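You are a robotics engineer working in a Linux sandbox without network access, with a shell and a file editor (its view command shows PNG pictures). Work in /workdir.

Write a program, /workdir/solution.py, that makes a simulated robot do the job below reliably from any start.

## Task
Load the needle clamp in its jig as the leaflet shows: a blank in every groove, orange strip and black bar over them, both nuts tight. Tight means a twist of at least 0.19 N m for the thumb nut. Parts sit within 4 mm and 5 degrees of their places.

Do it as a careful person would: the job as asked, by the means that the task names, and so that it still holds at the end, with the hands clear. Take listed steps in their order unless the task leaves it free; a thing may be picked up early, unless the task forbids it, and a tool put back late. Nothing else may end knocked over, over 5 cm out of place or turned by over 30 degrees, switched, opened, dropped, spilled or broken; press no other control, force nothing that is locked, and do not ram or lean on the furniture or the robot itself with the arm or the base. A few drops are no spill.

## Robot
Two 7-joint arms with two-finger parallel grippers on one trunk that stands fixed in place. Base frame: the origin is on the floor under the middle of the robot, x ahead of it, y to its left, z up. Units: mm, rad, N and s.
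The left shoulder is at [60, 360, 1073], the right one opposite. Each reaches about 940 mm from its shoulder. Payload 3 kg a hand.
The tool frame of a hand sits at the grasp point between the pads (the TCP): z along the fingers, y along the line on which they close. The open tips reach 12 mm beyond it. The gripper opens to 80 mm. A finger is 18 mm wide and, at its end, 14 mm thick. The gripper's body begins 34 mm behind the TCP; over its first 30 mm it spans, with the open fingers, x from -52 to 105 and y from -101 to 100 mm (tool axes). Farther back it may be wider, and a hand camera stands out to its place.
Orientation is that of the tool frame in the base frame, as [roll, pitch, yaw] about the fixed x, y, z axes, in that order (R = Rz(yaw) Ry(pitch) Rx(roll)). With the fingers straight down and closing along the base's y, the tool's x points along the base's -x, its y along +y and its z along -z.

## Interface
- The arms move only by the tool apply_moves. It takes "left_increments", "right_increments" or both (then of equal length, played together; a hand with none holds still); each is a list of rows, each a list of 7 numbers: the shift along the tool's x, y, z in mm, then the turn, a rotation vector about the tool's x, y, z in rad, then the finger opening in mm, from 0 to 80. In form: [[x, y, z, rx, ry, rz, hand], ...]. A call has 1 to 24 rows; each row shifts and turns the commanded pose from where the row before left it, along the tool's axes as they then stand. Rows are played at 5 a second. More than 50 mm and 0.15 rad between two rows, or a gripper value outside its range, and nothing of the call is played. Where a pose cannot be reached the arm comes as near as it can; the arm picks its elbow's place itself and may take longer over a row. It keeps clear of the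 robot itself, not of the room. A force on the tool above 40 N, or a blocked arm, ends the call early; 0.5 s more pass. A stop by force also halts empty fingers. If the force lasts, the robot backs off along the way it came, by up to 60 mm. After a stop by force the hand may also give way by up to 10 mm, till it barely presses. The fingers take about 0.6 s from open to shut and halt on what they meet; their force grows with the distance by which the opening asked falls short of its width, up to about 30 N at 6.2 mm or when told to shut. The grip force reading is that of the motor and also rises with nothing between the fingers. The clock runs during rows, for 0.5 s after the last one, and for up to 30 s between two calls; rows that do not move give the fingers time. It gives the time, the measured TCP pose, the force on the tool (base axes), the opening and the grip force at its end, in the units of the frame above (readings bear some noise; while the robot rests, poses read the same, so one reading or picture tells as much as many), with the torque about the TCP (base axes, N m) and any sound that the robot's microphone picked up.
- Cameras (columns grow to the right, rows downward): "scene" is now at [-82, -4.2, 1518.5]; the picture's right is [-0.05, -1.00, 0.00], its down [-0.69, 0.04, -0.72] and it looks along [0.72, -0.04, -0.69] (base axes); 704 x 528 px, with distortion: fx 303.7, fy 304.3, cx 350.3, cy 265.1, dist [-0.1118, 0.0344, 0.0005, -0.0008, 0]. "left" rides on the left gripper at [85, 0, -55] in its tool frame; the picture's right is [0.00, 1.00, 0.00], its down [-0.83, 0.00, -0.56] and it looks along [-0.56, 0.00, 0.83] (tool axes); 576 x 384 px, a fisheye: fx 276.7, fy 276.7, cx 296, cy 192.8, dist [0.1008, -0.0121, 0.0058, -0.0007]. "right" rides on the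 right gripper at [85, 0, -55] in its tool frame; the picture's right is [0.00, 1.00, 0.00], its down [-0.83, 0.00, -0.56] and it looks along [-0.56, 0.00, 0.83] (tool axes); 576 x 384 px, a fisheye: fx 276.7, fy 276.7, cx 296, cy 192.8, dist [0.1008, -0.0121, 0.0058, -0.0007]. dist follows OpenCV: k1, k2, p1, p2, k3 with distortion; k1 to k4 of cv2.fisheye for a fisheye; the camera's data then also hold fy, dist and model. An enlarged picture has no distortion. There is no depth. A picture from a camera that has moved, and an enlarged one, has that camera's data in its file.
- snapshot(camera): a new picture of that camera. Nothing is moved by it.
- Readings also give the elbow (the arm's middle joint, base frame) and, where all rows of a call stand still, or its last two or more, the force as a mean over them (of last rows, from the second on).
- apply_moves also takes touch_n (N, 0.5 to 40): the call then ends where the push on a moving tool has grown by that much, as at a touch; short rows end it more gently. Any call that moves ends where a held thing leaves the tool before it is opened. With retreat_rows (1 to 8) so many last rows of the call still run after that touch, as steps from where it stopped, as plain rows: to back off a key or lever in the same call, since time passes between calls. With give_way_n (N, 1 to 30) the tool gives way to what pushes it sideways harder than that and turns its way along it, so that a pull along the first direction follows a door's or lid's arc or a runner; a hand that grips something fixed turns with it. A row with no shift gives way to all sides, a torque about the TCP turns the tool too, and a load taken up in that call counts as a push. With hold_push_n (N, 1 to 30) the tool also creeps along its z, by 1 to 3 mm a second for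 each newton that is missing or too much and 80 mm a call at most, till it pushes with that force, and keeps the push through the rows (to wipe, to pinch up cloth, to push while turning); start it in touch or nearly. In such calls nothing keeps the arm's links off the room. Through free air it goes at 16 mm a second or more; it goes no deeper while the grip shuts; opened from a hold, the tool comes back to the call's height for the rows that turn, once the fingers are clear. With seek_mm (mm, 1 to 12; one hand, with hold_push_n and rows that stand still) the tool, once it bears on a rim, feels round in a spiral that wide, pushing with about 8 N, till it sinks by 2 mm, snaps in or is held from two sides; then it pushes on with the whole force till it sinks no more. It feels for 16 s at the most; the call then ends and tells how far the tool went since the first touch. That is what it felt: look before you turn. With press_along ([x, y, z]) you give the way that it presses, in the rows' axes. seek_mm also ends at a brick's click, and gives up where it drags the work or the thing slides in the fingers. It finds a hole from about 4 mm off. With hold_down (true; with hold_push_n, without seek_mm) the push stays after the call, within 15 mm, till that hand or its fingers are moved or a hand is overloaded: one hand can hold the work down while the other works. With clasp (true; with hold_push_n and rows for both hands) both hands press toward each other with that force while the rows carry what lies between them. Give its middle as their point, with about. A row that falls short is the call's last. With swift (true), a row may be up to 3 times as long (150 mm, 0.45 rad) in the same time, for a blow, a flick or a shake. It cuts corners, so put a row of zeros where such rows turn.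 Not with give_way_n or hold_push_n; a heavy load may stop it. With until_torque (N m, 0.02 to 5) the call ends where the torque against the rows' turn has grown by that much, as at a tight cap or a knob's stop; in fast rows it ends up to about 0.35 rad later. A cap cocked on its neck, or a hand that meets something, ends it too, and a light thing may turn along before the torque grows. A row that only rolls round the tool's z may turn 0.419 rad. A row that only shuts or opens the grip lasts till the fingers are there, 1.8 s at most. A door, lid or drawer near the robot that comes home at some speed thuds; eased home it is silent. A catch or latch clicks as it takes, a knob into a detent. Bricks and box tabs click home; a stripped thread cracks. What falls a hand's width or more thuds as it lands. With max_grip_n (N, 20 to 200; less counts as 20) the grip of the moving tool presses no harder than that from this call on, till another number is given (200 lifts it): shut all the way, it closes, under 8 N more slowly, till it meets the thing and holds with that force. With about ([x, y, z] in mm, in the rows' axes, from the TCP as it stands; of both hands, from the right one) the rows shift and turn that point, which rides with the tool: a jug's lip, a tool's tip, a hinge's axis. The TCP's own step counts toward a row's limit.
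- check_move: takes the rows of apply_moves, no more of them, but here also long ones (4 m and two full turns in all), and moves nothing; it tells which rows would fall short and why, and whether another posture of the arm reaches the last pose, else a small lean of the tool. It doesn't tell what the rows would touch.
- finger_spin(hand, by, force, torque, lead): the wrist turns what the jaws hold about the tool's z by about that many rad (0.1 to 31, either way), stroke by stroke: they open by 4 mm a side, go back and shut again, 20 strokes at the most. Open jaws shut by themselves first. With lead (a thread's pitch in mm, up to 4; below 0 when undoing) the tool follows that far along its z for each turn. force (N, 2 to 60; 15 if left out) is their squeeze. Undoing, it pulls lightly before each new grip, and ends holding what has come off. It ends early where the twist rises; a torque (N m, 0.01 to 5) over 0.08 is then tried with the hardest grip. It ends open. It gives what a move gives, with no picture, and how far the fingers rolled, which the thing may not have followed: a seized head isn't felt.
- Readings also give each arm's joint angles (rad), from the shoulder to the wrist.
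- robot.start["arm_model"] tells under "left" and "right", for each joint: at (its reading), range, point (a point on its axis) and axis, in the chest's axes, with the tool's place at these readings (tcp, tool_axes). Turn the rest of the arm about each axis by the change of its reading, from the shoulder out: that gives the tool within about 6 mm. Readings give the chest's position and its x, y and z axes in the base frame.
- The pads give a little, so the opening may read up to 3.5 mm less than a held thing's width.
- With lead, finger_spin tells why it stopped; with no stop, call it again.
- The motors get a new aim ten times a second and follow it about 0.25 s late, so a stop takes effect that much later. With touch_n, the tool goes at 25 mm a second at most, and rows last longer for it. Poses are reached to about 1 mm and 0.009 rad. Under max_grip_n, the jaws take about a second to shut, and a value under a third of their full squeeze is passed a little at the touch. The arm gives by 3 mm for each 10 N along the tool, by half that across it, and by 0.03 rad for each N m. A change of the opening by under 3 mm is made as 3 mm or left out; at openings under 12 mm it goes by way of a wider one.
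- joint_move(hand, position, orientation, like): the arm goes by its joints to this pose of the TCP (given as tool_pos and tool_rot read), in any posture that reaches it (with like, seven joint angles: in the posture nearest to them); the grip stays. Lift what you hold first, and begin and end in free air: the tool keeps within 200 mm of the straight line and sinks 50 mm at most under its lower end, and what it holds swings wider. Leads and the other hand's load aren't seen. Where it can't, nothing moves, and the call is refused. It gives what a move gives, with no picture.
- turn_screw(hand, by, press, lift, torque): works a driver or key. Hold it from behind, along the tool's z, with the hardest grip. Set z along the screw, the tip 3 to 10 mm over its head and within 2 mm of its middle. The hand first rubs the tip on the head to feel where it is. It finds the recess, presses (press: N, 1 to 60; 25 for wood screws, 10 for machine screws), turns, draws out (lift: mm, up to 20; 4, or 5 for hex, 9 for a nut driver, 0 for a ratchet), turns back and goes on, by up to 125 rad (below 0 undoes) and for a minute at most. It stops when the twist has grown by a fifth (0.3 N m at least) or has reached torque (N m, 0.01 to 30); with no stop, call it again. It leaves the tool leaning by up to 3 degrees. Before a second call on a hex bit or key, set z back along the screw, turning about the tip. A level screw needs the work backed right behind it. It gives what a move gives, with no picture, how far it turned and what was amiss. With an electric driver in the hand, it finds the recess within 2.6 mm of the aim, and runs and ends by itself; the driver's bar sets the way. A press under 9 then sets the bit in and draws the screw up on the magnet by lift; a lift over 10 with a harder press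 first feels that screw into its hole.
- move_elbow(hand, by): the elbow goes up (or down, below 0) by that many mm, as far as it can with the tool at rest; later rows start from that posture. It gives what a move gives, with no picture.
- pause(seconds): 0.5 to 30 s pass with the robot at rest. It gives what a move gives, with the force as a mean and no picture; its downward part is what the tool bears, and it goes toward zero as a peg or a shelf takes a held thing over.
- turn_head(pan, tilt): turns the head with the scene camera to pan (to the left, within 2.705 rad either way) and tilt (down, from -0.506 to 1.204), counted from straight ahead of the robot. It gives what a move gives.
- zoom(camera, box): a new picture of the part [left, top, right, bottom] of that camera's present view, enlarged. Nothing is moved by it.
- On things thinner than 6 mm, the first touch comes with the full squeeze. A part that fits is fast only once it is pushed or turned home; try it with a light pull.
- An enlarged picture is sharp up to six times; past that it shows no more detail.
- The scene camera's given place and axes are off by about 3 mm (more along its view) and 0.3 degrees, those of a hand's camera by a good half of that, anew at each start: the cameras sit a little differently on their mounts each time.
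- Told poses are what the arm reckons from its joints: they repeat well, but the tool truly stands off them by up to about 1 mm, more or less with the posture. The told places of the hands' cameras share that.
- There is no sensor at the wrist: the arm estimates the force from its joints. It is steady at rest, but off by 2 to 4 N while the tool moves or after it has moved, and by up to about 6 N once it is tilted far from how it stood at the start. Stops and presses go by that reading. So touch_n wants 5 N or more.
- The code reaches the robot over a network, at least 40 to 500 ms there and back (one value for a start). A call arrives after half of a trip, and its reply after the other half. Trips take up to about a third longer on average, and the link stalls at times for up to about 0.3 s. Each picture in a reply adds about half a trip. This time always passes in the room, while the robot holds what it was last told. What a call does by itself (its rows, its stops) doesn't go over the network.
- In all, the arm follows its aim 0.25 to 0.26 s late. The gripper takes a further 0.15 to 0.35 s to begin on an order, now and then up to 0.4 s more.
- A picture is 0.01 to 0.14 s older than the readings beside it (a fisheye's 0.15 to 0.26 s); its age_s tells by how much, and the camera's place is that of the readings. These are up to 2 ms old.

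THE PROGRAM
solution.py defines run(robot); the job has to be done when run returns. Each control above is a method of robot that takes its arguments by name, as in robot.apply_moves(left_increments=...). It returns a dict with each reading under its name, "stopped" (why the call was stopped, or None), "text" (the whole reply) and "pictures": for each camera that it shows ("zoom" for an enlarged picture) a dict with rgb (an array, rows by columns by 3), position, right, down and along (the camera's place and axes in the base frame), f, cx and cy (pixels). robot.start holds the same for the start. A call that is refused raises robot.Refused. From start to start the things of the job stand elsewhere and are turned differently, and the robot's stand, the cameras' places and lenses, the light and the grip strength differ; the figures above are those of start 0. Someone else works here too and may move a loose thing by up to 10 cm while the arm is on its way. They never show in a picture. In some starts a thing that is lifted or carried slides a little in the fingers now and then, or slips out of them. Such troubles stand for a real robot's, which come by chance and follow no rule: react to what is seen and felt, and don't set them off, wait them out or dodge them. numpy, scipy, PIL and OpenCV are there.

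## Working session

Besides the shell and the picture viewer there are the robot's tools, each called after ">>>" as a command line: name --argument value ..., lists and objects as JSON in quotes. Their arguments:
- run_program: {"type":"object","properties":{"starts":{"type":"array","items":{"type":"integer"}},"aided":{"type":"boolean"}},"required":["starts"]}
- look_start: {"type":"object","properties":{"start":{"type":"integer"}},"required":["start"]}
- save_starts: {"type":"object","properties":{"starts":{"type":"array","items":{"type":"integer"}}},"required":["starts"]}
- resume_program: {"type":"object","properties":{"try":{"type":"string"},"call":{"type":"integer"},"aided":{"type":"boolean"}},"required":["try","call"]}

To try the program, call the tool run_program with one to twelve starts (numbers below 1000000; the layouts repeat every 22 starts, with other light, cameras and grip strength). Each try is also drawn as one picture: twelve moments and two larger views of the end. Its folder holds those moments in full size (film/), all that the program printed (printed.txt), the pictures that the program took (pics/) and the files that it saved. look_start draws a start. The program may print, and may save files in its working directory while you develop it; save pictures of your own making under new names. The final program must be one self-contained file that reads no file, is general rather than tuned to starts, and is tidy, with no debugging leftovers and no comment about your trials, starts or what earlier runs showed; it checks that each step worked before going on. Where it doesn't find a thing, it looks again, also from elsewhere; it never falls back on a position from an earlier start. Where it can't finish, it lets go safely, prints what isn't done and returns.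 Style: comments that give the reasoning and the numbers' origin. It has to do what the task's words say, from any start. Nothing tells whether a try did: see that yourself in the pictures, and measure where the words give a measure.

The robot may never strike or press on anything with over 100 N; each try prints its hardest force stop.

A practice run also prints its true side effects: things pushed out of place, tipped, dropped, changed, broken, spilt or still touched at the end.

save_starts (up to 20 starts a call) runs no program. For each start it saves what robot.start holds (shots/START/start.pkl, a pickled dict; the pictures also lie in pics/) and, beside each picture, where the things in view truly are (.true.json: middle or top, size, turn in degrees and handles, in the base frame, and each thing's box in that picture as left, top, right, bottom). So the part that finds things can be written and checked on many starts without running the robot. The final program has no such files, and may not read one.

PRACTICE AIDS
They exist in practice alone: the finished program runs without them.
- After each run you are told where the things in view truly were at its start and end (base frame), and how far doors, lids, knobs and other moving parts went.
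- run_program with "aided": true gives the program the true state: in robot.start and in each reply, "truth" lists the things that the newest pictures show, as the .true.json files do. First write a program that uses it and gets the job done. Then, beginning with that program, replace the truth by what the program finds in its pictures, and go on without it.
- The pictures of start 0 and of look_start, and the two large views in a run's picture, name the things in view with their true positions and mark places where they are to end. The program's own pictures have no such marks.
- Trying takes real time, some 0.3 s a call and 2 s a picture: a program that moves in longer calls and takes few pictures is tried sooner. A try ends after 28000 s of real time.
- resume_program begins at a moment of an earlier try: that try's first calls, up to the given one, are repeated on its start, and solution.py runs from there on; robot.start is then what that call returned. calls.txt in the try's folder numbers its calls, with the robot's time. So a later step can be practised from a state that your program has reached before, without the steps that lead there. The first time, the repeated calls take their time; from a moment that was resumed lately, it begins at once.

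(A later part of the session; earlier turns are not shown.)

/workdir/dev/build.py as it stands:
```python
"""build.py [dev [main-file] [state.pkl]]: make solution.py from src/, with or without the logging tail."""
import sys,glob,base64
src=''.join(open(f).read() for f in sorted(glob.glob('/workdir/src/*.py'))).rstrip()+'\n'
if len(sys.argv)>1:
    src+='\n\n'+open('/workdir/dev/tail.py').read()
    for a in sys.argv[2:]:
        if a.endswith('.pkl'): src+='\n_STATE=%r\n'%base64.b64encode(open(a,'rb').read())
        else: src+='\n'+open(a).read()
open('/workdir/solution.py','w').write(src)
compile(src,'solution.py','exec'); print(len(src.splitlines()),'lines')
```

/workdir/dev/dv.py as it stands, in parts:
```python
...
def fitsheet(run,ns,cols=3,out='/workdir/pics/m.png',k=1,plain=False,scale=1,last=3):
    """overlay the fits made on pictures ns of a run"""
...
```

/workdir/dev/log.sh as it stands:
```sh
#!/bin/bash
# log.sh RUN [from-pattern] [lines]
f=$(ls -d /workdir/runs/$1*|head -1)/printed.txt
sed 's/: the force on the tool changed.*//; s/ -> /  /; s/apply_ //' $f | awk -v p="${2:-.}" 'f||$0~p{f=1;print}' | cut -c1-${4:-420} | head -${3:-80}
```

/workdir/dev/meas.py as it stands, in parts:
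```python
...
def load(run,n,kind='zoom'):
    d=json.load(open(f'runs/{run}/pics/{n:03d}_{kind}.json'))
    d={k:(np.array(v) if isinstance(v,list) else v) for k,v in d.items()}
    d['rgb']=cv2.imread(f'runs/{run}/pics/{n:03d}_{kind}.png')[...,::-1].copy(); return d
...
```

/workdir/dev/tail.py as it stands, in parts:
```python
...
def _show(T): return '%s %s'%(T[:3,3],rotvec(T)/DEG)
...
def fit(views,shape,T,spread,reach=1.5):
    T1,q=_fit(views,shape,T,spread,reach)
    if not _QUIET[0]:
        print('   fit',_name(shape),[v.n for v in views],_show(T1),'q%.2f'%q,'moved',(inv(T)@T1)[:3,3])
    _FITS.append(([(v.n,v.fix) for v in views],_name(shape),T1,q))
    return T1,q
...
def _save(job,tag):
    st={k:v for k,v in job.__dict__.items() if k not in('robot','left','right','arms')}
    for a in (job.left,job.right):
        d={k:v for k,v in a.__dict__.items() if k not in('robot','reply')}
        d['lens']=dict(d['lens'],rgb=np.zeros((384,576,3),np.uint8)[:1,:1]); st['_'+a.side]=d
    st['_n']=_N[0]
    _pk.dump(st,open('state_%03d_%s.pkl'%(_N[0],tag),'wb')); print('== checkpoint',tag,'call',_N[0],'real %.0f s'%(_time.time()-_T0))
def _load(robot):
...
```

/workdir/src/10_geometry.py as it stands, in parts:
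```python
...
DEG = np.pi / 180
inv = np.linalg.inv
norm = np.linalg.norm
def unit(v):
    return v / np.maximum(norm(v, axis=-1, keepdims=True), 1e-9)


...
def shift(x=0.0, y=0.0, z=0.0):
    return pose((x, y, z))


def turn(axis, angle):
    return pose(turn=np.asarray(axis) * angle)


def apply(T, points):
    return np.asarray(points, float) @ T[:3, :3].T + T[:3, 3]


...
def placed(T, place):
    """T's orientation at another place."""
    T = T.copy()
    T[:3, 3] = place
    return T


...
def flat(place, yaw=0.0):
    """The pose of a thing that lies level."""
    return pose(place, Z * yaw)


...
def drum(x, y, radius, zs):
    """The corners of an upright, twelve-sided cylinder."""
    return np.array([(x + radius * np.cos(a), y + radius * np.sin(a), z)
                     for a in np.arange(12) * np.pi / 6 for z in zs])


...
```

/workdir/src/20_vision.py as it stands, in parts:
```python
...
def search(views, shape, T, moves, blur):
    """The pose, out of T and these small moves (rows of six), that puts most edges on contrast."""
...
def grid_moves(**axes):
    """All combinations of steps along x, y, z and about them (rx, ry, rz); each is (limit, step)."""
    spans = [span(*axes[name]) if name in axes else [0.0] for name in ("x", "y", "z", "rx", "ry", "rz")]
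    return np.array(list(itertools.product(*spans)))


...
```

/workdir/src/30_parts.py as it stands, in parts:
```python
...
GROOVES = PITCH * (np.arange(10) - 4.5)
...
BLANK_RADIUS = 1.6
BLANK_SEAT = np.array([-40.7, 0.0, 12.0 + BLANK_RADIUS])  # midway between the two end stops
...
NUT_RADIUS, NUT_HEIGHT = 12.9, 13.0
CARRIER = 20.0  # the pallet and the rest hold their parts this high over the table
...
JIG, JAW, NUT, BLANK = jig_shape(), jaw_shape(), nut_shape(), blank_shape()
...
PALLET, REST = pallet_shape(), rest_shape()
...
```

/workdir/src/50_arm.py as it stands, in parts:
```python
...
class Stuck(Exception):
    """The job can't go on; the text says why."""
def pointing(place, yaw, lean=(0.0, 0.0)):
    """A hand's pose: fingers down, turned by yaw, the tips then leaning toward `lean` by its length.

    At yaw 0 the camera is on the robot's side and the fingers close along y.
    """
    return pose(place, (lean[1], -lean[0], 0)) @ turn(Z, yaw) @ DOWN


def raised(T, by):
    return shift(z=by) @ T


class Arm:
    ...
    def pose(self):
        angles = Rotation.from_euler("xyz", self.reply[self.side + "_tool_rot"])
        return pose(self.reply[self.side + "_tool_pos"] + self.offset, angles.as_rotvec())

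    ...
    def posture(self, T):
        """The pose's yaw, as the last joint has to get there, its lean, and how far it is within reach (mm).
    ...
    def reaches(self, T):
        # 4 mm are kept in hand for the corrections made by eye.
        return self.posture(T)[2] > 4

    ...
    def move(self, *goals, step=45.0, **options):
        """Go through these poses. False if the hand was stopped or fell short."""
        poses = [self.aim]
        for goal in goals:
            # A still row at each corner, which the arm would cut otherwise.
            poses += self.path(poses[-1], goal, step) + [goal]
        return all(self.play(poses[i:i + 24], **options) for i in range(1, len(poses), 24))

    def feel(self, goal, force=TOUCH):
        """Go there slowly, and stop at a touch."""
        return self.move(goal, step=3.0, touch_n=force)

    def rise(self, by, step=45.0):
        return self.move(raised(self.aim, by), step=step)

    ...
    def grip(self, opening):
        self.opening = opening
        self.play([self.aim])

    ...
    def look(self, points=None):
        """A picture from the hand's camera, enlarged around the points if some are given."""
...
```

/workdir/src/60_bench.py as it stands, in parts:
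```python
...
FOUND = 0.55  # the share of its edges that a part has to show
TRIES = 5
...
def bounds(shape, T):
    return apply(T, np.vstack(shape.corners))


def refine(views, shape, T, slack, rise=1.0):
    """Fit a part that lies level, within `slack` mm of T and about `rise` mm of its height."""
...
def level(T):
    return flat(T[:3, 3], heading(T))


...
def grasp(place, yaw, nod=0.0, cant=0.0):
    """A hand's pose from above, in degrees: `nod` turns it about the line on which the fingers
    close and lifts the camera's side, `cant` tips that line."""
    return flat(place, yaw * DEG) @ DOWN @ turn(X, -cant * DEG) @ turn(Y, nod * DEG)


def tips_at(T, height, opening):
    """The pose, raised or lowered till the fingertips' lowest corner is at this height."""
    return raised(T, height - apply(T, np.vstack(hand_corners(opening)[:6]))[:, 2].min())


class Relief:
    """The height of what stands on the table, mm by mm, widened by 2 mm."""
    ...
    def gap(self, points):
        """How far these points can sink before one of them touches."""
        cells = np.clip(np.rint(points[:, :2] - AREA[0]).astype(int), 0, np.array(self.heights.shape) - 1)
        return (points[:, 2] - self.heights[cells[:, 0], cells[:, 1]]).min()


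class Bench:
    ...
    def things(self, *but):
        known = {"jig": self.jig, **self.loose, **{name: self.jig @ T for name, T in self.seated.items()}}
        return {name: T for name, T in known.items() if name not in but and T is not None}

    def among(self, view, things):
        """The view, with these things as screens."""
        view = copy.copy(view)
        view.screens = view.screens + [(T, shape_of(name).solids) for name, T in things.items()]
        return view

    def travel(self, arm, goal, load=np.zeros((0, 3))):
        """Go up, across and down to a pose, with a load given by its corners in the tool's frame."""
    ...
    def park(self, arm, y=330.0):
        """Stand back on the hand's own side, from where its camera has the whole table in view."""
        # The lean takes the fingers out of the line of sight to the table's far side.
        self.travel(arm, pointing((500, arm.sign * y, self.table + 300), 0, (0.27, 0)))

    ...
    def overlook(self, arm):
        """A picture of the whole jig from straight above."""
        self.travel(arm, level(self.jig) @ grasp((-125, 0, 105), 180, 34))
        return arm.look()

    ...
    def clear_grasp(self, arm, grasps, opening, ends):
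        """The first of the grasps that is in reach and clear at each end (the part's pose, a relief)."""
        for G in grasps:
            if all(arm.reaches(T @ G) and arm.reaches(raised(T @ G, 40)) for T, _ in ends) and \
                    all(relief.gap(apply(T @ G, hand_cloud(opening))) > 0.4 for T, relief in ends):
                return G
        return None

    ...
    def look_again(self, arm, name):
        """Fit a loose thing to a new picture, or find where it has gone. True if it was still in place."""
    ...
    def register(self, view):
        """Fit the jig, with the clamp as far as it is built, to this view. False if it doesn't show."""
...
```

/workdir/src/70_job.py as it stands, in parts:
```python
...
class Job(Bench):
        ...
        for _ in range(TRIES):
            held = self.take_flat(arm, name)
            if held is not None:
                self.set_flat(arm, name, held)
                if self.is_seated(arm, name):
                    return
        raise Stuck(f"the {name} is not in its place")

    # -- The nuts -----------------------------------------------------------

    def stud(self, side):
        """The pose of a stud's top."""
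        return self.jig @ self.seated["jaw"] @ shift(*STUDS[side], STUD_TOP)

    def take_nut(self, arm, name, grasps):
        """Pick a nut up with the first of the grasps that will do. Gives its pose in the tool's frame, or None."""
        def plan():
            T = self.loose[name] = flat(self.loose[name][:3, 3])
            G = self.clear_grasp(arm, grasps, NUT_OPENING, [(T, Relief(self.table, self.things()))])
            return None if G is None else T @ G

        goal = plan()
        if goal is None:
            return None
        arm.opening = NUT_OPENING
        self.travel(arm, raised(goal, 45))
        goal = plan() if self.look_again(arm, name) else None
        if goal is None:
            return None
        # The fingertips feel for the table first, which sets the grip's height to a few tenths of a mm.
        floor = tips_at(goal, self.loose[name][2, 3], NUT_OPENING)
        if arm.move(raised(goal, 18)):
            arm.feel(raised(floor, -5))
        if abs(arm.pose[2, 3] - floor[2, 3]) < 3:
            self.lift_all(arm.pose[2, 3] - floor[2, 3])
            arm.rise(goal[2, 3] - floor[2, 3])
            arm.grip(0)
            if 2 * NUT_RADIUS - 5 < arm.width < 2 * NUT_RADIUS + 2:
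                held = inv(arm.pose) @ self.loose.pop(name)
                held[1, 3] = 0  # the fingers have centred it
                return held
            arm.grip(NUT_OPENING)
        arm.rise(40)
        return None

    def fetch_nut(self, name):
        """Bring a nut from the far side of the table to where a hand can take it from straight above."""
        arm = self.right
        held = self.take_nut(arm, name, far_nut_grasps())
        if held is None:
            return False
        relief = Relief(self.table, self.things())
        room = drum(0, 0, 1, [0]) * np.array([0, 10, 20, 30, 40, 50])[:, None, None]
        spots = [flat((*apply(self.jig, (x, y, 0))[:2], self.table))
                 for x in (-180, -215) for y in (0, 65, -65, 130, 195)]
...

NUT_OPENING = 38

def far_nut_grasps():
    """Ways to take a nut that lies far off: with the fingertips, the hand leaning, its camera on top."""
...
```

View /workdir/pics/m.png

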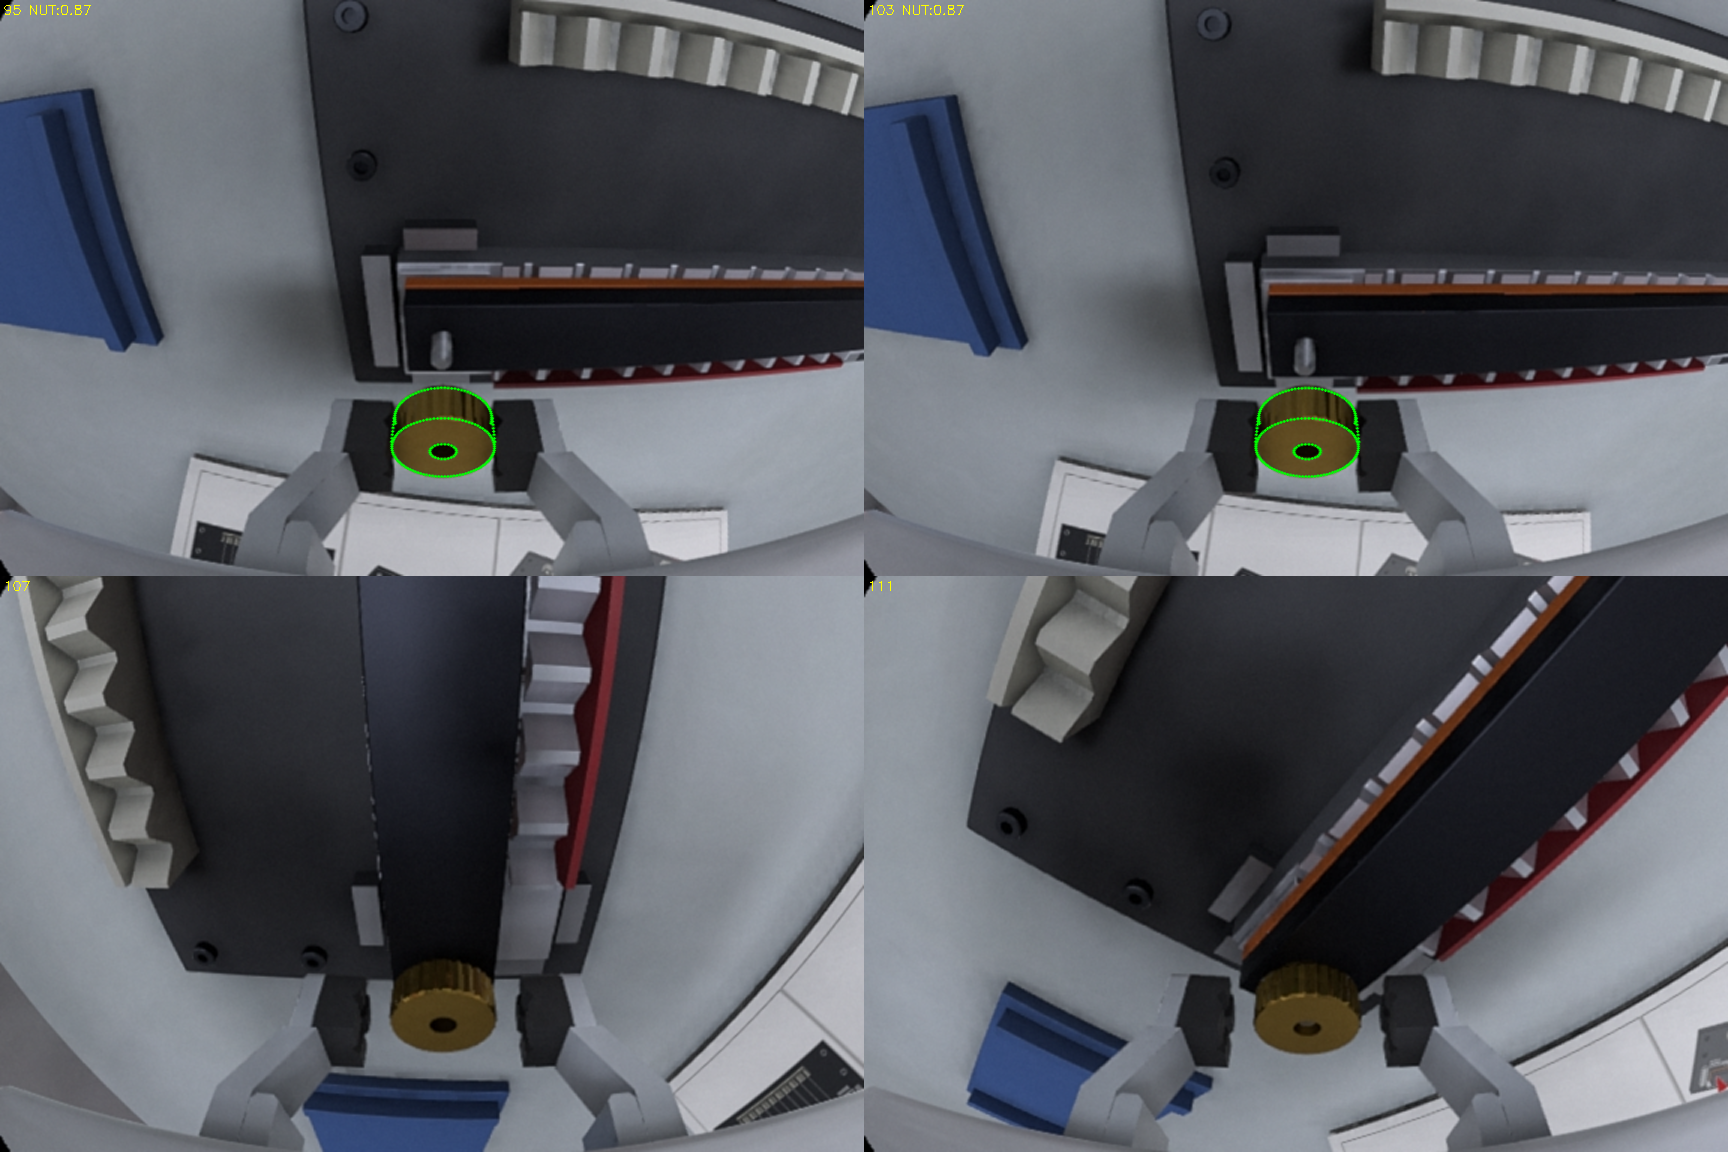

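```bash
cd /workdir; python - <<'E'
p='/workdir/src/70_job.py'; s=open(p).read()
a=s.index("    def take_nut("); b=s.index("NUT_OPENING = 38")
s=s[:a]+'''    def take_nut(self, arm, name, grasps):
        """Pick a nut up with the first of the grasps that will do. Gives its pose in the tool's frame, or None."""
        def plan():
            T = self.loose[name] = flat(self.loose[name][:3, 3])
            G = self.clear_grasp(arm, grasps, NUT_OPENING, [(T, Relief(self.table, self.things()))])
            return None if G is None else T @ G

        goal = plan()
        if goal is None:
            return None
        arm.opening = NUT_OPENING
        self.travel(arm, raised(goal, 45))
        goal = plan() if self.look_again(arm, name) else None
        if goal is None:
            return None
        # The fingertips feel for the table first, which sets the grip's height to a few tenths of a mm.
        floor = tips_at(goal, self.loose[name][2, 3], NUT_OPENING)
        if arm.move(raised(goal, 18)):
            arm.feel(raised(floor, -5))
        print("   table by touch", arm.pose[2, 3] - floor[2, 3])
        if abs(arm.pose[2, 3] - floor[2, 3]) < 3.5:
            arm.rise(goal[2, 3] - floor[2, 3])
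            arm.grip(0)
            if 2 * NUT_RADIUS - 5 < arm.width < 2 * NUT_RADIUS + 2:
                held = inv(arm.pose) @ self.loose.pop(name)
                held[1, 3] = 0  # the fingers have centred it
                return held
            arm.grip(NUT_OPENING)
        arm.rise(40)
        return None

    def fetch_nut(self, name):
        """Bring a nut from the far side of the table to where a hand can take it from straight above."""
        arm = self.right
        held = self.take_nut(arm, name, far_nut_grasps())
        if held is None:
            return False
        relief = Relief(self.table, self.things())
        room = drum(0, 0, 1, [0]) * np.array([0, 10, 20, 30, 40, 50])[:, None, None]
        spots = [flat((*apply(self.jig, (x, y, 0))[:2], self.table))
                 for x in (-180, -215) for y in (0, 65, -65, 130, 195)]
        T = max(spots, key=lambda T: relief.gap(apply(T, room.reshape(-1, 3))))
        goal = T @ inv(held)
        self.travel(arm, raised(goal, 8), apply(held, NUT.corners[0]))
        arm.feel(raised(goal, -2))
        arm.grip(NUT_OPENING)
        arm.rise(45)
        self.loose[name] = T
        return self.look_again(arm, name)

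    def spinner(self, side):
        """The arm that can stand most nearly upright over a nut on this stud, and its pose there."""
        place = self.stud(side)[:3, 3] + 4 * Z
        for lean in np.arange(0, 8, 0.5) * DEG:
            for arm in (self.right, self.left):
                T = pointing(place, 0, lean * unit((place - arm.shoulder)[:2]))
                if arm.reaches(T):
                    return arm, T
        raise Stuck("a stud is out of reach")

    def start_nut(self, arm, side, held, upright):
        """Line the held nut up with the stud by eye, and set it over the stud's tip."""
        hover = placed(upright, self.stud(side)[:3, 3] + 17 * Z - upright[:3, :3] @ held[:3, 3])
        self.travel(arm, hover, apply(held, NUT.corners[0]))
        for _ in range(TRIES):
            view = arm.look()
            T, share = refine([view], NUT, view.hand @ held, 3, rise=1.0)
            if share < FOUND or not self.register(self.among(view, {"nut": T})):
                return False
            off = self.stud(side)[:3, 3] - T[:3, 3]
            print("   off", off, _show(inv(view.hand) @ T))
            # Friction makes the arm overshoot small steps, so it gets a little less than the whole.
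            arm.move(shift(*0.8 * off[:2]) @ arm.aim)
            if norm(off[:2]) < 1.0:
                break
        arm.feel(raised(arm.aim, off[2] - 9))
        print("   sunk", self.stud(side)[2, 3] - (arm.pose @ inv(view.hand) @ T)[2, 3])
        return True


'''+s[b:]
open(p,'w').write(s)
E
cat > dev/m_nut2.py <<'E'
def _main(robot):
    job=_load(robot); arm=job.right; arm.aim=arm.pose; arm.opening=38; _N[0]=111
    job.loose.pop('nut 0',None)
    arm.rise(40); job.park(arm)
    arm,up=job.spinner(1); print(arm.side,_show(up))
    held=job.take_nut(arm,'nut 1',[tips_at(grasp((0,0,0),0),3.5,38)])
    job.start_nut(arm,1,held,up)
    _save(job,'onstud')
    for k in range(4):
        r=robot.finger_spin(hand='left',by=31,lead=1.0,torque=0.3)
        arm.reply=r; arm.aim=arm.pose; print(_show(arm.pose),arm.posture(arm.pose))
        arm.look()
        if r['stopped']: break
E
python dev/build.py dev dev/m_nut2.py runs/012_start0/state_105_onstud.pkl
```

```text
1235 lines
```

>>> resume_program --try "012_start0" --call 111

```text
start 0: the program ran to its end; ended at 580 s after 22 calls; force stops 0; side effects: none; picture: runs/013_start0/film.png
truly, at the start (base frame, mm): grooved clamp jaw middle [639.0, -316.0, 761.0], turned -78.0 degrees; needle blank middle [709.0, 307.0, 762.0], turned -90.0 degrees; needle blank middle [710.0, 289.0, 762.0], turned -90.0 degrees; needle blank middle [711.0, 271.0, 762.0], turned -90.0 degrees; needle blank middle [708.0, 253.0, 762.0], turned -90.0 degrees; needle blank middle [709.0, 235.0, 762.0], turned -90.0 degrees; needle blank middle [710.0, 217.0, 762.0], turned -90.0 degrees; needle blank middle [708.0, 199.0, 762.0], turned -90.0 degrees; needle blank middle [709.0, 181.0, 762.0],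 turned -90.0 degrees; needle blank middle [710.0, 163.0, 762.0], turned -90.0 degrees; needle blank middle [708.0, 145.0, 762.0], turned -90.0 degrees; pressure strip middle [748.0, -381.0, 763.0], turned -95.0 degrees; clamp bar middle [807.0, -386.0, 765.0], turned -95.0 degrees; thumb nut middle [877.0, -288.0, 746.0], turned -110.0 degrees; thumb nut middle [899.0, -339.0, 746.0], turned -83.0 degrees; blank pallet middle [709.0, 226.0, 752.0], turned -90.0 degrees
truly, at the end (base frame, mm): grooved clamp jaw middle [816.0, -50.0, 771.0], turned -90.0 degrees; needle blank middle [709.0, 307.0, 762.0], turned -90.0 degrees; needle blank middle [710.0, 289.0, 762.0], turned -90.0 degrees; needle blank middle [711.0, 271.0, 762.0], turned -90.0 degrees; needle blank middle [708.0, 253.0, 762.0], turned -90.0 degrees; needle blank middle [709.0, 235.0, 762.0], turned -90.0 degrees; needle blank middle [710.0, 217.0, 762.0], turned -90.0 degrees; needle blank middle [708.0, 199.0, 762.0], turned -90.0 degrees; needle blank middle [709.0, 181.0, 762.0], turned -90.0 degrees; needle blank middle [710.0, 163.0, 762.0], turned -90.0 degrees; needle blank middle [708.0, 145.0, 762.0], turned -90.0 degrees; pressure strip middle [807.0, -50.0, 768.0], turned -90.0 degrees; clamp bar middle [806.0, -49.0, 776.0], turned -90.0 degrees; thumb nut middle [807.0, -160.0, 787.0], turned -129.0 degrees; thumb nut middle [807.0, 60.0, 787.0], turned -105.0 degrees; blank pallet middle [709.0, 226.0, 752.0], turned -90.0 degrees
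#120 t370 apply_ l rows8  -> [806.4  62.2 823.2] w24.8 g31 F[-0.3  0.1  0.6] 
   fit NUT [121] [808.26  61.18 807.11] [-0.77 -2.2  -0.08] q0.86 moved [ 0.47 -0.06 -0.2 ]
   fit shape [121] [817.21 -50.58 747.1 ] [ 0.09 -0.31  0.2 ] q0.84 moved [ 0.05 -0.19  0.27]
   off [ -1.02  -1.15 -17.9 ] [-1.98 -0.07 16.11] [ -0.14 179.76  -0.04]
#122 t372 apply_ l rows2  -> [806.5  62.1 823.7] w24.8 g30 F[0.  0.3 1.2] 
   fit NUT [123] [808.17  61.03 807.19] [-0.81 -2.17 -0.07] q0.87 moved [ 0.49 -0.06 -0.21]
   fit shape [123] [817.08 -50.24 747.55] [ 0.18 -0.1   0.15] q0.83 moved [-0.13 -0.16  0.44]
   off [ -0.79  -0.72 -17.31] [-2.   -0.07 16.12] [ -0.14 179.77  -0.04]
#124 t374 apply_ l rows2  -> [805.1  60.9 823.9] w24.8 g30 F[ 0.6 -0.7  0.8] 
   fit NUT [125] [806.85  59.96 807.81] [-0.8  -2.19 -0.07] q0.88 moved [ 0.46 -0.06 -0.2 ]
   fit shape [125] [817.35 -50.21 748.01] [ 0.13 -0.11  0.16] q0.83 moved [-0.23  0.03  0.46]
   off [  0.75   0.41 -17.56] [-1.97 -0.06 16.11] [ -0.14 179.76  -0.04]
#126 t376 apply_ l rows2  -> [806.2  60.8 823.9] w24.8 g30 F[0.4 0.  1.1] 
#127 t379 apply_ l rows10 {'touch_n': 7.0} -> [806.2  61.1 801.9] w24.8 g30 F[0.6 0.5 2.6] stopped in row 10 (left hand): the force on the tool changed by as much as was asked; the commanded pose now lies on the row's line, as far along as the tool got
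   sunk 4.519469403033099
== checkpoint onstud call 127 real 337 s
#128 t444 finger l rows0 {'by': 31, 'lead': 1.0, 'torque': 0.3} -> [807.5  60.8 799.1] w40.0 g0 F[-0.5  0.3  0. ] 
    TEXT fingers rolled: 19.548 | strokes: 7 torque [-0.04, -0.01, -0.04]
[807.    60.06 798.96] [167.89 -62.15   2.6 ] (np.float64(-3.8506849409897166), array([ 0.02, -0.03]), np.float64(4.530767191782729))
#130 t506 finger l rows0 {'by': 31, 'lead': 1.0, 'torque': 0.3} -> [807.1  61.5 796.3] w38.9 g0 F[-0.3 -1.3  0.2] 
    TEXT fingers rolled: 15.708 | strokes: 6 torque [0.12, 0.22, 0.06]
[806.6   60.76 796.16] [167.27 -62.6    2.53] (np.float64(-3.8578130504381876), array([ 0.02, -0.03]), np.float64(4.64481164044146))
#132 t580 finger l rows0 {'by': 31, 'lead': 1.0, 'torque': 0.3} -> [807.8  60.7 798.3] w38.5 g0 F[ 0.3 -0.6  0.9] the twist at the wrist rose to the torque asked for
    TEXT fingers rolled: 13.404 | strokes: 7 | stopped: the twist at the wrist rose to the torque asked for torque [-0.21, 0.2, -0.07]
[807.3   59.96 798.16] [127.55 125.19  -1.18] (np.float64(-1.589510240829114), array([ 0.01, -0.03]), np.float64(1.3220575793020544))
real 538 s, cpu 4 s
```

```bash
cd /workdir; python - <<'E'
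p='/workdir/src/70_job.py'; s=open(p).read()
a=s.index("    # -- The nuts")
s=s[:a]+'''    # -- The blanks ---------------------------------------------------------

    def groove(self, k):
        return self.jig @ self.seated["jaw"] @ pose(BLANK_SEAT + Y * GROOVES[k])

    def slot(self, k):
        return self.loose["pallet"] @ shift(y=GROOVES[k], z=CARRIER + BLANK_RADIUS)

    def load_blank(self, k):
        arm, j = self.left, 9 - k
        relief = Relief(self.table, self.things())
        G = self.clear_grasp(arm, blank_grasps(), BLANK_OPENING, [(self.slot(j), relief), (self.groove(k), relief)])
        print("   grasp", _show(G), arm.posture(self.groove(k) @ G))
        arm.opening = BLANK_OPENING
        self.travel(arm, raised(self.slot(j) @ G, 40))
        view = arm.look()
        T, share = refine([view], PALLET, self.loose["pallet"], 6, rise=3)
        self.loose["pallet"] = T
        T, share = refine_blank(view, self.slot(j))
        goal = level(T) @ G
        arm.move(raised(goal, 14))
        arm.feel(goal)
        print("   at pick", (inv(goal) @ arm.pose)[:3, 3])
        arm.look(bounds(BLANK, T))
        arm.grip(0)
        held = inv(G)
        self.travel(arm, raised(self.groove(k) @ G, 14), apply(held, BLANK.corners[0]))
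        view = arm.look()
        self.register(view)
        T, share = refine_blank(view, view.hand @ held)
        arm.look(apply(T, [(5, 0, 0), (66, 0, 0)]))
        off = self.groove(k)[:3, 3] - T[:3, 3]
        print("   off", off)
        arm.move(shift(*off[:2]) @ arm.aim)
        arm.feel(raised(arm.aim, off[2] + 0.5))
        arm.grip(BLANK_OPENING)
        arm.rise(40)
        view = arm.look()
        self.register(view)
        T, share = refine_blank(view, self.groove(k))
        print("   seated", (inv(self.groove(k)) @ T)[:3, 3])

'''+s[a:]
s=s.replace("NUT_OPENING = 38\n",'''NUT_OPENING = 38
BLANK_OPENING = 12


def refine_blank(view, T):
    T = search([view], BLANK, T, grid_moves(x=(5, 0.5), y=(1, 0.5)), 0.3)
    return fit([view], BLANK, T, [2, 0.7, 0.3, 0, 0.003, 0.01], 0.8)


def blank_grasps():
    ways = itertools.product((-5, -10, -15, 0), (0, 3, 6, 9, 12, 15, 18, 22), (25, 22, 19))
    ways = sorted(ways, key=lambda w: abs(w[0] + 5) / 3 + w[1] + 2 * abs(w[2] - 25))
    return [turn(X, -cant * DEG) @ tips_at(grasp((along, 0, 0), 180, nod), -3.5, 0) for along, nod, cant in ways]
''')
open(p,'w').write(s)
E
cat > dev/m_bl.py <<'E'
def _main(robot):
    job=_load(robot)
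    job.park(job.right)
    for k in range(10): job.load_blank(k)
    v=job.overlook(job.left); job.register(v)
    for k in range(10): refine_blank(v,job.groove(k))
    _save(job,'blanks')
E
python dev/build.py dev dev/m_bl.py runs/012_start0/state_034_install_strip.pkl
```

```text
1283 lines
```

>>> resume_program --try "012_start0" --call 34

```text
start 0: the program ran to its end; ended at 229 s after 145 calls; force stops 0; side effects: none; picture: runs/014_start0/film.png
truly, at the start (base frame, mm): grooved clamp jaw middle [639.0, -316.0, 761.0], turned -78.0 degrees; needle blank middle [709.0, 307.0, 762.0], turned -90.0 degrees; needle blank middle [710.0, 289.0, 762.0], turned -90.0 degrees; needle blank middle [711.0, 271.0, 762.0], turned -90.0 degrees; needle blank middle [708.0, 253.0, 762.0], turned -90.0 degrees; needle blank middle [709.0, 235.0, 762.0], turned -90.0 degrees; needle blank middle [710.0, 217.0, 762.0], turned -90.0 degrees; needle blank middle [708.0, 199.0, 762.0], turned -90.0 degrees; needle blank middle [709.0, 181.0, 762.0], turned -90.0 degrees; needle blank middle [710.0, 163.0, 762.0], turned -90.0 degrees; needle blank middle [708.0, 145.0, 762.0], turned -90.0 degrees; pressure strip middle [748.0, -381.0, 763.0], turned -95.0 degrees; clamp bar middle [807.0, -386.0, 765.0], turned -95.0 degrees; thumb nut middle [877.0, -288.0, 746.0], turned -110.0 degrees; thumb nut middle [899.0, -339.0, 746.0], turned -83.0 degrees; blank pallet middle [709.0, 226.0, 752.0], turned -90.0 degrees
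truly, at the end (base frame, mm): grooved clamp jaw middle [816.0, -50.0, 771.0], turned -90.0 degrees; needle blank middle [759.0, -49.0, 770.0], turned -90.0 degrees; needle blank middle [761.0, -35.0, 769.0], turned -92.0 degrees; needle blank middle [760.0, -19.0, 768.0], turned -96.0 degrees; needle blank middle [765.0, -25.0, 769.0], turned -95.0 degrees; needle blank middle [766.0, -22.0, 770.0], turned -94.0 degrees; needle blank middle [769.0, -15.0, 769.0], turned -66.0 degrees; needle blank middle [776.0, -6.0, 764.0], turned 91.0 degrees; needle blank middle [778.0, -3.0, 766.0], turned 90.0 degrees; needle blank middle [775.0, 14.0, 764.0], turned -90.0 degrees; needle blank middle [771.0, 32.0, 768.0], turned -92.0 degrees; pressure strip middle [748.0, -381.0, 763.0], turned -95.0 degrees; clamp bar middle [807.0, -386.0, 765.0], turned -95.0 degrees; thumb nut middle [877.0, -288.0, 746.0], turned -110.0 degrees; thumb nut middle [899.0, -339.0, 746.0], turned -83.0 degrees; blank pallet middle [709.0, 226.0, 752.0], turned -90.0 degrees
 763.2 ] [ 0.07 -1.3  -0.54] q0.60 moved [-0.18 -0.23 -0.02]
#166 t215 apply_ l rows2  -> [699.  148.2 785.6] w11.9 g0 F[0.3 0.1 0.8] 
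#167 t216 apply_ l rows6 {'touch_n': 7.0} -> [699.7 148.3 771.4] w11.9 g0 F[0.7 1.1 1.6] 
   at pick [0.39 0.58 0.17]
#169 t218 apply_ l rows1  -> [699.6 148.3 771.4] w1.8 g30 F[0.6 1.  1.6] 
#170 t220 apply_ l rows9  -> [767.4  35.2 785.7] w1.8 g30 F[ 0.7 -0.8 -0.3] 
   fit shape [171] [817.62 -49.8  750.48] [ 0.14 -0.22  0.1 ] q0.80 moved [ 0.2  -0.23  0.08]
   fit BLANK [171] [781.88  31.44 778.03] [ 0.23 -0.44  0.34] q0.72 moved [-0.09  0.29  0.  ]
   off [ -5.49   0.35 -13.9 ]
#173 t222 apply_ l rows2  -> [762.2  36.5 785.8] w1.8 g30 F[ 1.1 -0.9  0.8] 
#174 t224 apply_ l rows6 {'touch_n': 7.0} -> [762.7  35.7 777. ] w1.8 g30 F[-0.2 -0.6  1.8] stopped in row 6 (left hand): the force on the tool changed by as much as was asked; the commanded pose now lies on the row's line, as far along as the tool got
#175 t225 apply_ l rows1  -> [762.6  35.6 776.9] w11.9 g0 F[ 0.  -0.6  1.2] 
#176 t226 apply_ l rows2  -> [762.7  35.5 816.1] w11.9 g0 F[ 0.8 -0.9  0.1] 
   fit shape [177] [817.79 -50.05 750.83] [ 0.16 -0.37  0.06] q0.84 moved [ 0.16 -0.25  0.36]
   fit BLANK [177] [778.82  31.27 764.38] [ 0.16 -0.35  0.61] q0.64 moved [-0.26  0.2  -0.04]
   seated [ 2.24 -0.3  -0.04]
#178 t229 apply_ l rows8  -> [693.1 -49.3 856. ] w11.9 g0 F[-1.   1.2 -0.8] 
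   fit shape [179] [818.45 -50.66 750.72] [ 0.03 -0.33  0.04] q0.91 moved [ 0.16 -0.11 -0.11]
   fit BLANK [179] [ 776.24 -129.9   764.06] [ 0.03 -0.35 -0.35] q0.52 moved [-0.72  0.11  0.03]
   fit BLANK [179] [ 776.3  -112.59  764.1 ] [ 0.03 -0.32  0.4 ] q0.41 moved [-0.64 -0.58  0.05]
   fit BLANK [179] [776.36 -94.86 764.11] [ 0.03 -0.33  0.24] q0.55 moved [-0.56 -0.85  0.06]
   fit BLANK [179] [776.42 -77.07 764.07] [ 0.03 -0.33  0.27] q0.53 moved [-0.48 -0.06  0.01]
   fit BLANK [179] [776.32 -59.11 764.07] [ 0.03 -0.33  0.18] q0.54 moved [-0.56 -0.1  -0.01]
   fit BLANK [179] [776.36 -41.27 764.07] [ 0.03 -0.33  0.39] q0.52 moved [-0.49 -0.76 -0.01]
   fit BLANK [179] [777.31 -24.18 764.13] [ 0.03 -0.32 -0.58] q0.81 moved [ 0.97 -0.68  0.03]
   fit BLANK [179] [776.67  -6.27 764.1 ] [ 0.03 -0.33  0.04] q0.70 moved [-0.64 -0.26 -0.01]
   fit BLANK [179] [775.86  13.98 764.11] [ 0.03 -0.36  0.96] q0.93 moved [-0.93 -0.01 -0.01]
   fit BLANK [179] [772.86  32.79 764.19] [ 0.03 -0.32  0.02] q0.66 moved [0.59 1.3  0.09]
== checkpoint blanks call 179 real 222 s
real 222 s, cpu 17 s
```

```bash
cd /workdir; dev/log.sh 014 . 42 190; python - <<'E'
exec(open('/workdir/dev/dv.py').read())
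ns=pickle.load(open('/workdir/runs/014_start0/pics.pkl','rb')); print(ns)
fitsheet('014',ns[:5]+ns[-1:],3,last=1,plain=True)
E
```

```text
#35 t57 r rows24   [ 500.  -188.7  940.2] w63.0 g0 F[-0.3  0.5 -1.2] 
#36 t59 r rows8   [ 500.9 -329.1 1041.4] w63.0 g0 F[-2.1  1.8 -0.1] 
== checkpoint load_blank_0 call 36 real 35 s
   grasp [-10.     4.12   8.85] [154.58   2.7   12.17] (np.float64(-3.1079196953661903), array([ 0.17, -0.44]), np.float64(5.834551419094623))
#37 t65 l rows24   [500.3 320.5 926.8] w12.2 g0 F[ 0.2 -1.   0.3] 
#38 t69 l rows16   [702.9 311.5 811.7] w12.2 g0 F[ 1.2 -0.6  1. ] 
   fit PALLET [39] [710.37 227.75 742.05] [ 0.39 -0.08 -0.36] q0.88 moved [-0.28  0.74  0.25]
   fit BLANK [39] [709.38 307.66 764.21] [ 0.39 -0.09 -0.78] q0.53 moved [ 0.04 -0.45  0.01]
#40 t70 l rows2   [699.3 312.8 787.2] w12.2 g0 F[ 0.  -0.3  0.2] 
#41 t72 l rows6 {'touch_n': 7.0}  [699.8 313.  773.3] w12.2 g0 F[ 0.5 -0.5  1.4] 
   at pick [-0.1  -0.27 -0.26]
#43 t73 l rows1   [699.8 313.  773.3] w1.8 g30 F[ 0.5 -0.4  1.5] 
#44 t76 l rows16   [753.1 -43.2 822.2] w1.8 g30 F[ 0.2 -0.5  0.3] 
    TEXT left hand out of reach, approached as far as the arm can: row 12 (row 12: joint 1, 2 at its end (1 is at the shoulder); short by 38.0 mm and 0.0 rad) | left joints allow a turn abou
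   fit shape [45] [817.67 -49.49 751.09] [ 0.21 -0.33 -0.07] q0.90 moved [0.19 0.02 0.79]
   fit BLANK [45] [766.1  -48.11 813.31] [-0.32 -0.52 -0.32] q0.74 moved [-0.29 -0.18 -0.04]
   off [ 10.42 -81.69 -49.16]
#47 t78 l rows3   [752.6 -44.5 822.2] w1.8 g30 F[0.4 0.6 0.3] 
    TEXT left hand out of reach, approached as far as the arm can: row 1 (row 1: joint 1, 2 at its end (1 is at the shoulder); short by 41.0 mm and 0.0 rad) | left joints allow a turn about 
#48 t80 l rows18 {'touch_n': 7.0}  [750.7 -42.7 805. ] w1.8 g30 F[0.  0.1 1.2] 
    TEXT left hand out of reach, approached as far as the arm can: row 7 (row 7: joint 1, 2 at its end (1 is at the shoulder); short by 4.0 mm and 0.0 rad) | left joints allow a turn about t
#49 t81 l rows1   [750.7 -42.7 805.1] w11.9 g0 F[0.  0.1 1.3] 
#50 t82 l rows2   [751.  -43.1 845.4] w11.9 g0 F[-0.5 -0.3 -0.5] 
   fit shape [51] [817.58 -50.41 750.51] [ 0.27 -0.38 -0.06] q0.91 moved [-0.09  0.08  0.92]
   fit BLANK [51] [ 779.07 -129.72  763.41] [ 0.27 -0.33  0.61] q0.41 moved [ 0.65  0.52 -0.07]
   seated [ 2.65  1.02 -0.07]
== checkpoint load_blank_1 call 51 real 56 s
   grasp [-5.    3.66  9.05] [157.56   2.41  12.4 ] (np.float64(-3.11337176207684), array([ 0.17, -0.38]), np.float64(4.898061004206966))
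#52 t85 l rows11   [704.9 295.  811.7] w11.9 g0 F[0.2 0.  1.5] 
   fit PALLET [53] [710.33 227.39 741.36] [ 0.3  -0.07 -0.31] q0.83 moved [-0.04 -0.36 -0.89]
   fit BLANK [53] [710.22 290.15 763.26] [ 0.3  -0.05  0.56] q0.61 moved [ 0.08 -0.13 -0.02]
#54 t87 l rows2   [705.1 294.3 785.9] w11.9 g0 F[ 0.1 -1.4  1.3] 
#55 t88 l rows6 {'touch_n': 7.0}  [705.  294.3 772.4] w11.9 g0 F[ 0.2 -1.4  1.4] 
   at pick [-0.69  0.15  0.01]
#57 t90 l rows1   [705.  294.3 772.6] w1.8 g30 F[ 0.  -0.9  1.1] 
#58 t93 l rows16   [759.  -29.4 820.6] w1.8 g30 F[0.2 0.4 1. ] 
    TEXT left hand out of reach, approached as far as the arm can: row 12 (row 12: joint 1, 2 at its end (1 is at the shoulder); short by 40.0 mm and 0.0 rad) | left joints allow a turn abou
   fit shape [59] [817.38 -49.98 750.33] [ 0.25 -0.45  0.01] q0.90 moved [-0.2  -0.08  1.33]
   fit BLANK [59] [764.53 -33.46 811.19] [-0.09 -0.28  0.06] q0.70 moved [ 0.04  0.09 -0.1 ]
   off [ 11.77 -78.89 -47.86]
#61 t95 l rows3   [759.1 -29.2 820.6] w1.8 g30 F[0.1 0.3 0. ] 
    TEXT left hand out of reach, approached as far as the arm can: row 1 (row 1: joint 1, 2 at its end (1 is at the shoulder); short by 39.0 mm and 0.0 rad) | left joints allow a turn about 
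[39, 42, 45, 46, 51, 53, 56, 59, 60, 65, 67, 70, 73, 74, 79, 81, 84, 87, 88, 93, 95, 98, 101, 102, 107, 109, 112, 115, 116, 121, 123, 126, 129, 130, 135, 137, 140, 143, 144, 149, 151, 154, 157, 158, 163, 165, 168, 171, 172, 177, 179]
```

View /workdir/pics/m.png

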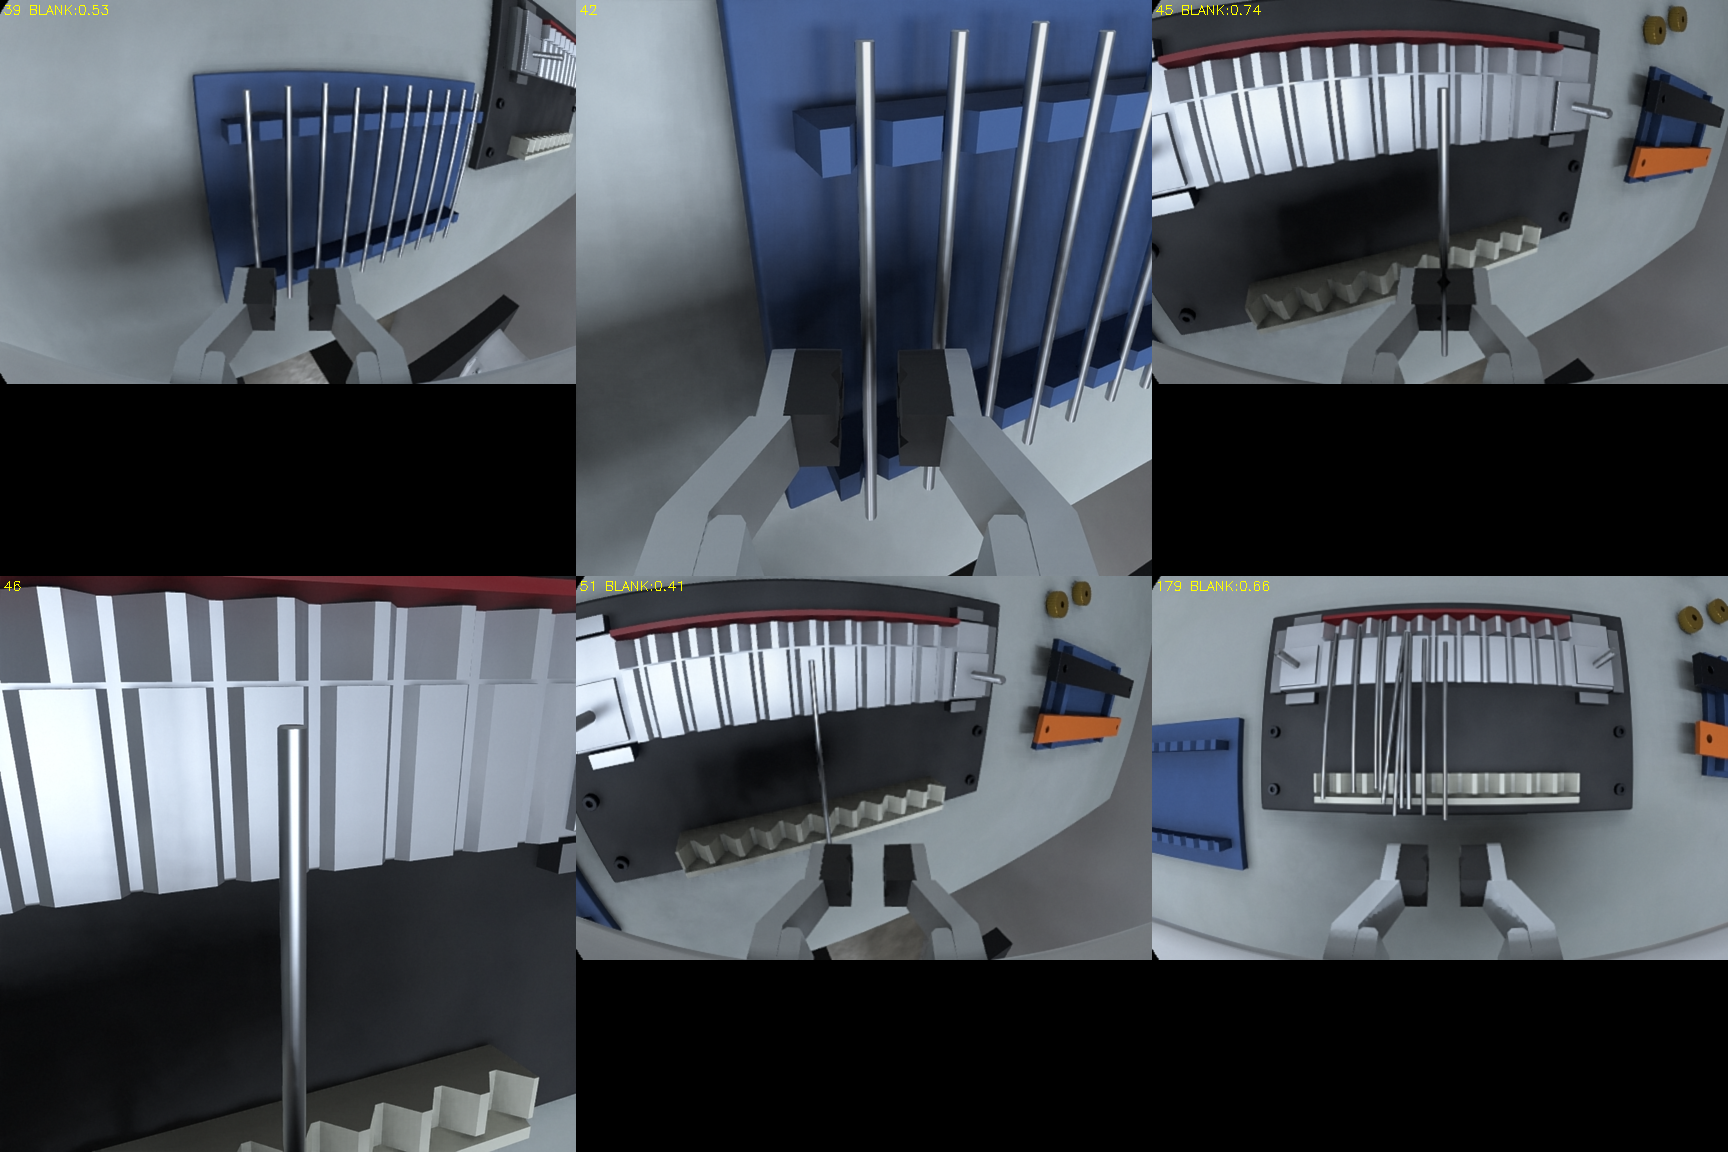

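```bash
cd /workdir; grep TEXT runs/014*/printed.txt | cut -c1-600 | sed -n '1p;4p'; grep -c TEXT runs/014*/printed.txt; grep -n 'grasp\|TEXT' runs/014*/printed.txt | cut -c1-200 | tail -16; python - <<'E'
import pickle
s=pickle.load(open('shots/0/start.pkl','rb')); print(s['arm_model']['left'])
E
```

```text
    TEXT left hand out of reach, approached as far as the arm can: row 12 (row 12: joint 1, 2 at its end (1 is at the shoulder); short by 38.0 mm and 0.0 rad) | left joints allow a turn about the tool's z of: [1.396, -4.189] torque [-0.17, 0.53, -0.02]
    TEXT left hand out of reach, approached as far as the arm can: row 12 (row 12: joint 1, 2 at its end (1 is at the shoulder); short by 40.0 mm and 0.0 rad) | left joints allow a turn about the tool's z of: [1.396, -4.189] torque [-0.14, 0.28, -0.09]
24
111:    TEXT left hand out of reach, approached as far as the arm can: row 1 (row 1: joint 1, 2 at its end (1 is at the shoulder); short by 39.0 mm and 0.0 rad) | left joints allow a turn about the to
113:    TEXT left hand out of reach, approached as far as the arm can: row 5 (row 5: joint 1, 2 at its end (1 is at the shoulder); short by 4.0 mm and 0.0 rad) | left joints allow a turn about the too
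120:   grasp [-10.     3.78   8.12] [154.95   0.9    4.06] (np.float64(-3.1312246068471774), array([ 0.06, -0.43]), np.float64(31.0864496880954))
129:    TEXT left hand out of reach, approached as far as the arm can: row 9 (row 9: joint 1, 2 at its end (1 is at the shoulder); short by 21.0 mm and 0.0 rad) | left joints allow a turn about the to
134:    TEXT left hand out of reach, approached as far as the arm can: row 1 (row 1: joint 1, 2 at its end (1 is at the shoulder); short by 22.0 mm and 0.0 rad) | left joints allow a turn about the to
136:    TEXT left hand out of reach, approached as far as the arm can: row 9 (row 9: joint 1, 2 at its end (1 is at the shoulder); short by 4.0 mm and 0.0 rad) | left joints allow a turn about the too
143:   grasp [-10.     3.59   7.7 ] [155.  -0.  -0.] (np.float64(-3.1426516267989717), array([ 0.01, -0.43]), np.float64(30.51017736256847))
152:    TEXT left hand out of reach, approached as far as the arm can: row 9 (row 9: joint 1, 2 at its end (1 is at the shoulder); short by 15.0 mm and 0.0 rad) | left joints allow a turn about the to
157:    TEXT left hand out of reach, approached as far as the arm can: row 1 (row 1: joint 1, 2 at its end (1 is at the shoulder); short by 14.0 mm and 0.0 rad) | left joints allow a turn about the to
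159:    TEXT left hand out of reach, approached as far as the arm can: row 5 (row 5: joint 1, 2 at its end (1 is at the shoulder); short by 4.0 mm and 0.0 rad) | left joints allow a turn about the too
166:   grasp [-5.    3.59  7.7 ] [155.  -0.  -0.] (np.float64(-3.141363297508874), array([ 0.01, -0.43]), np.float64(32.98206492551549))
175:    TEXT left hand out of reach, approached as far as the arm can: row 8 (row 8: joint 1, 2 at its end (1 is at the shoulder); short by 5.0 mm and 0.0 rad) | left joints allow a turn about the too
180:    TEXT left hand out of reach, approached as far as the arm can: row 1 (row 1: joint 1, 2 at its end (1 is at the shoulder); short by 5.0 mm and 0.0 rad) | left joints allow a turn about the too
182:    TEXT left hand out of reach, approached as far as the arm can: row 4 (row 4: joint 1, 2 at its end (1 is at the shoulder); short by 3.0 mm and 0.0 rad) | left joints allow a turn about the too
189:   grasp [-5.    3.59  7.7 ] [155.  -0.  -0.] (np.float64(-3.1415144919378886), array([ 0.  , -0.43]), np.float64(34.49630550948477))
209:   grasp [-10.     2.77   8.04] [161.  -0.  -0.] (np.float64(-3.1399996248838087), array([ 0.  , -0.33]), np.float64(36.38939117802866))
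{'at': [0.11118, 0.2138, 0.06859, 1.95529, -0.01902, 0.97197, 0.18867], 'range': [[-2.86234, 2.86234], [-1.72788, 1.72788], [-2.86234, 2.86234], [0.10472, 3.03687], [-2.86234, 2.86234], [-0.57596, 3.12414], [-3.64774, 2.07694]], 'point': [[60.0, 360.0, 0.0], [60.0, 360.0, 0.0], [126.6, 352.6, 308.8], [205.9, 338.0, 291.3], [563.6, 271.4, 143.4], [563.6, 271.4, 143.4], [650.2, 255.0, 36.5]], 'axis': [[0.0, 0.0, -1.0], [0.111, 0.9938, 0.0], [-0.2108, 0.0235, -0.9772], [0.1773, 0.9841, -0.0145], [-0.812, 0.1546, 0.5628], [0.1878, 0.9822, 0.0012], [-0.0013, -0.0009, 1.0]], 'slides': [False, False, False, False, False, False, False], 'tcp': [650.3, 255.1, -63.5], 'tool_axes': [[-1.0, 0.0002, -0.0013], [0.0002, 1.0, 0.0009], [0.0013, 0.0009, -1.0]]}
```

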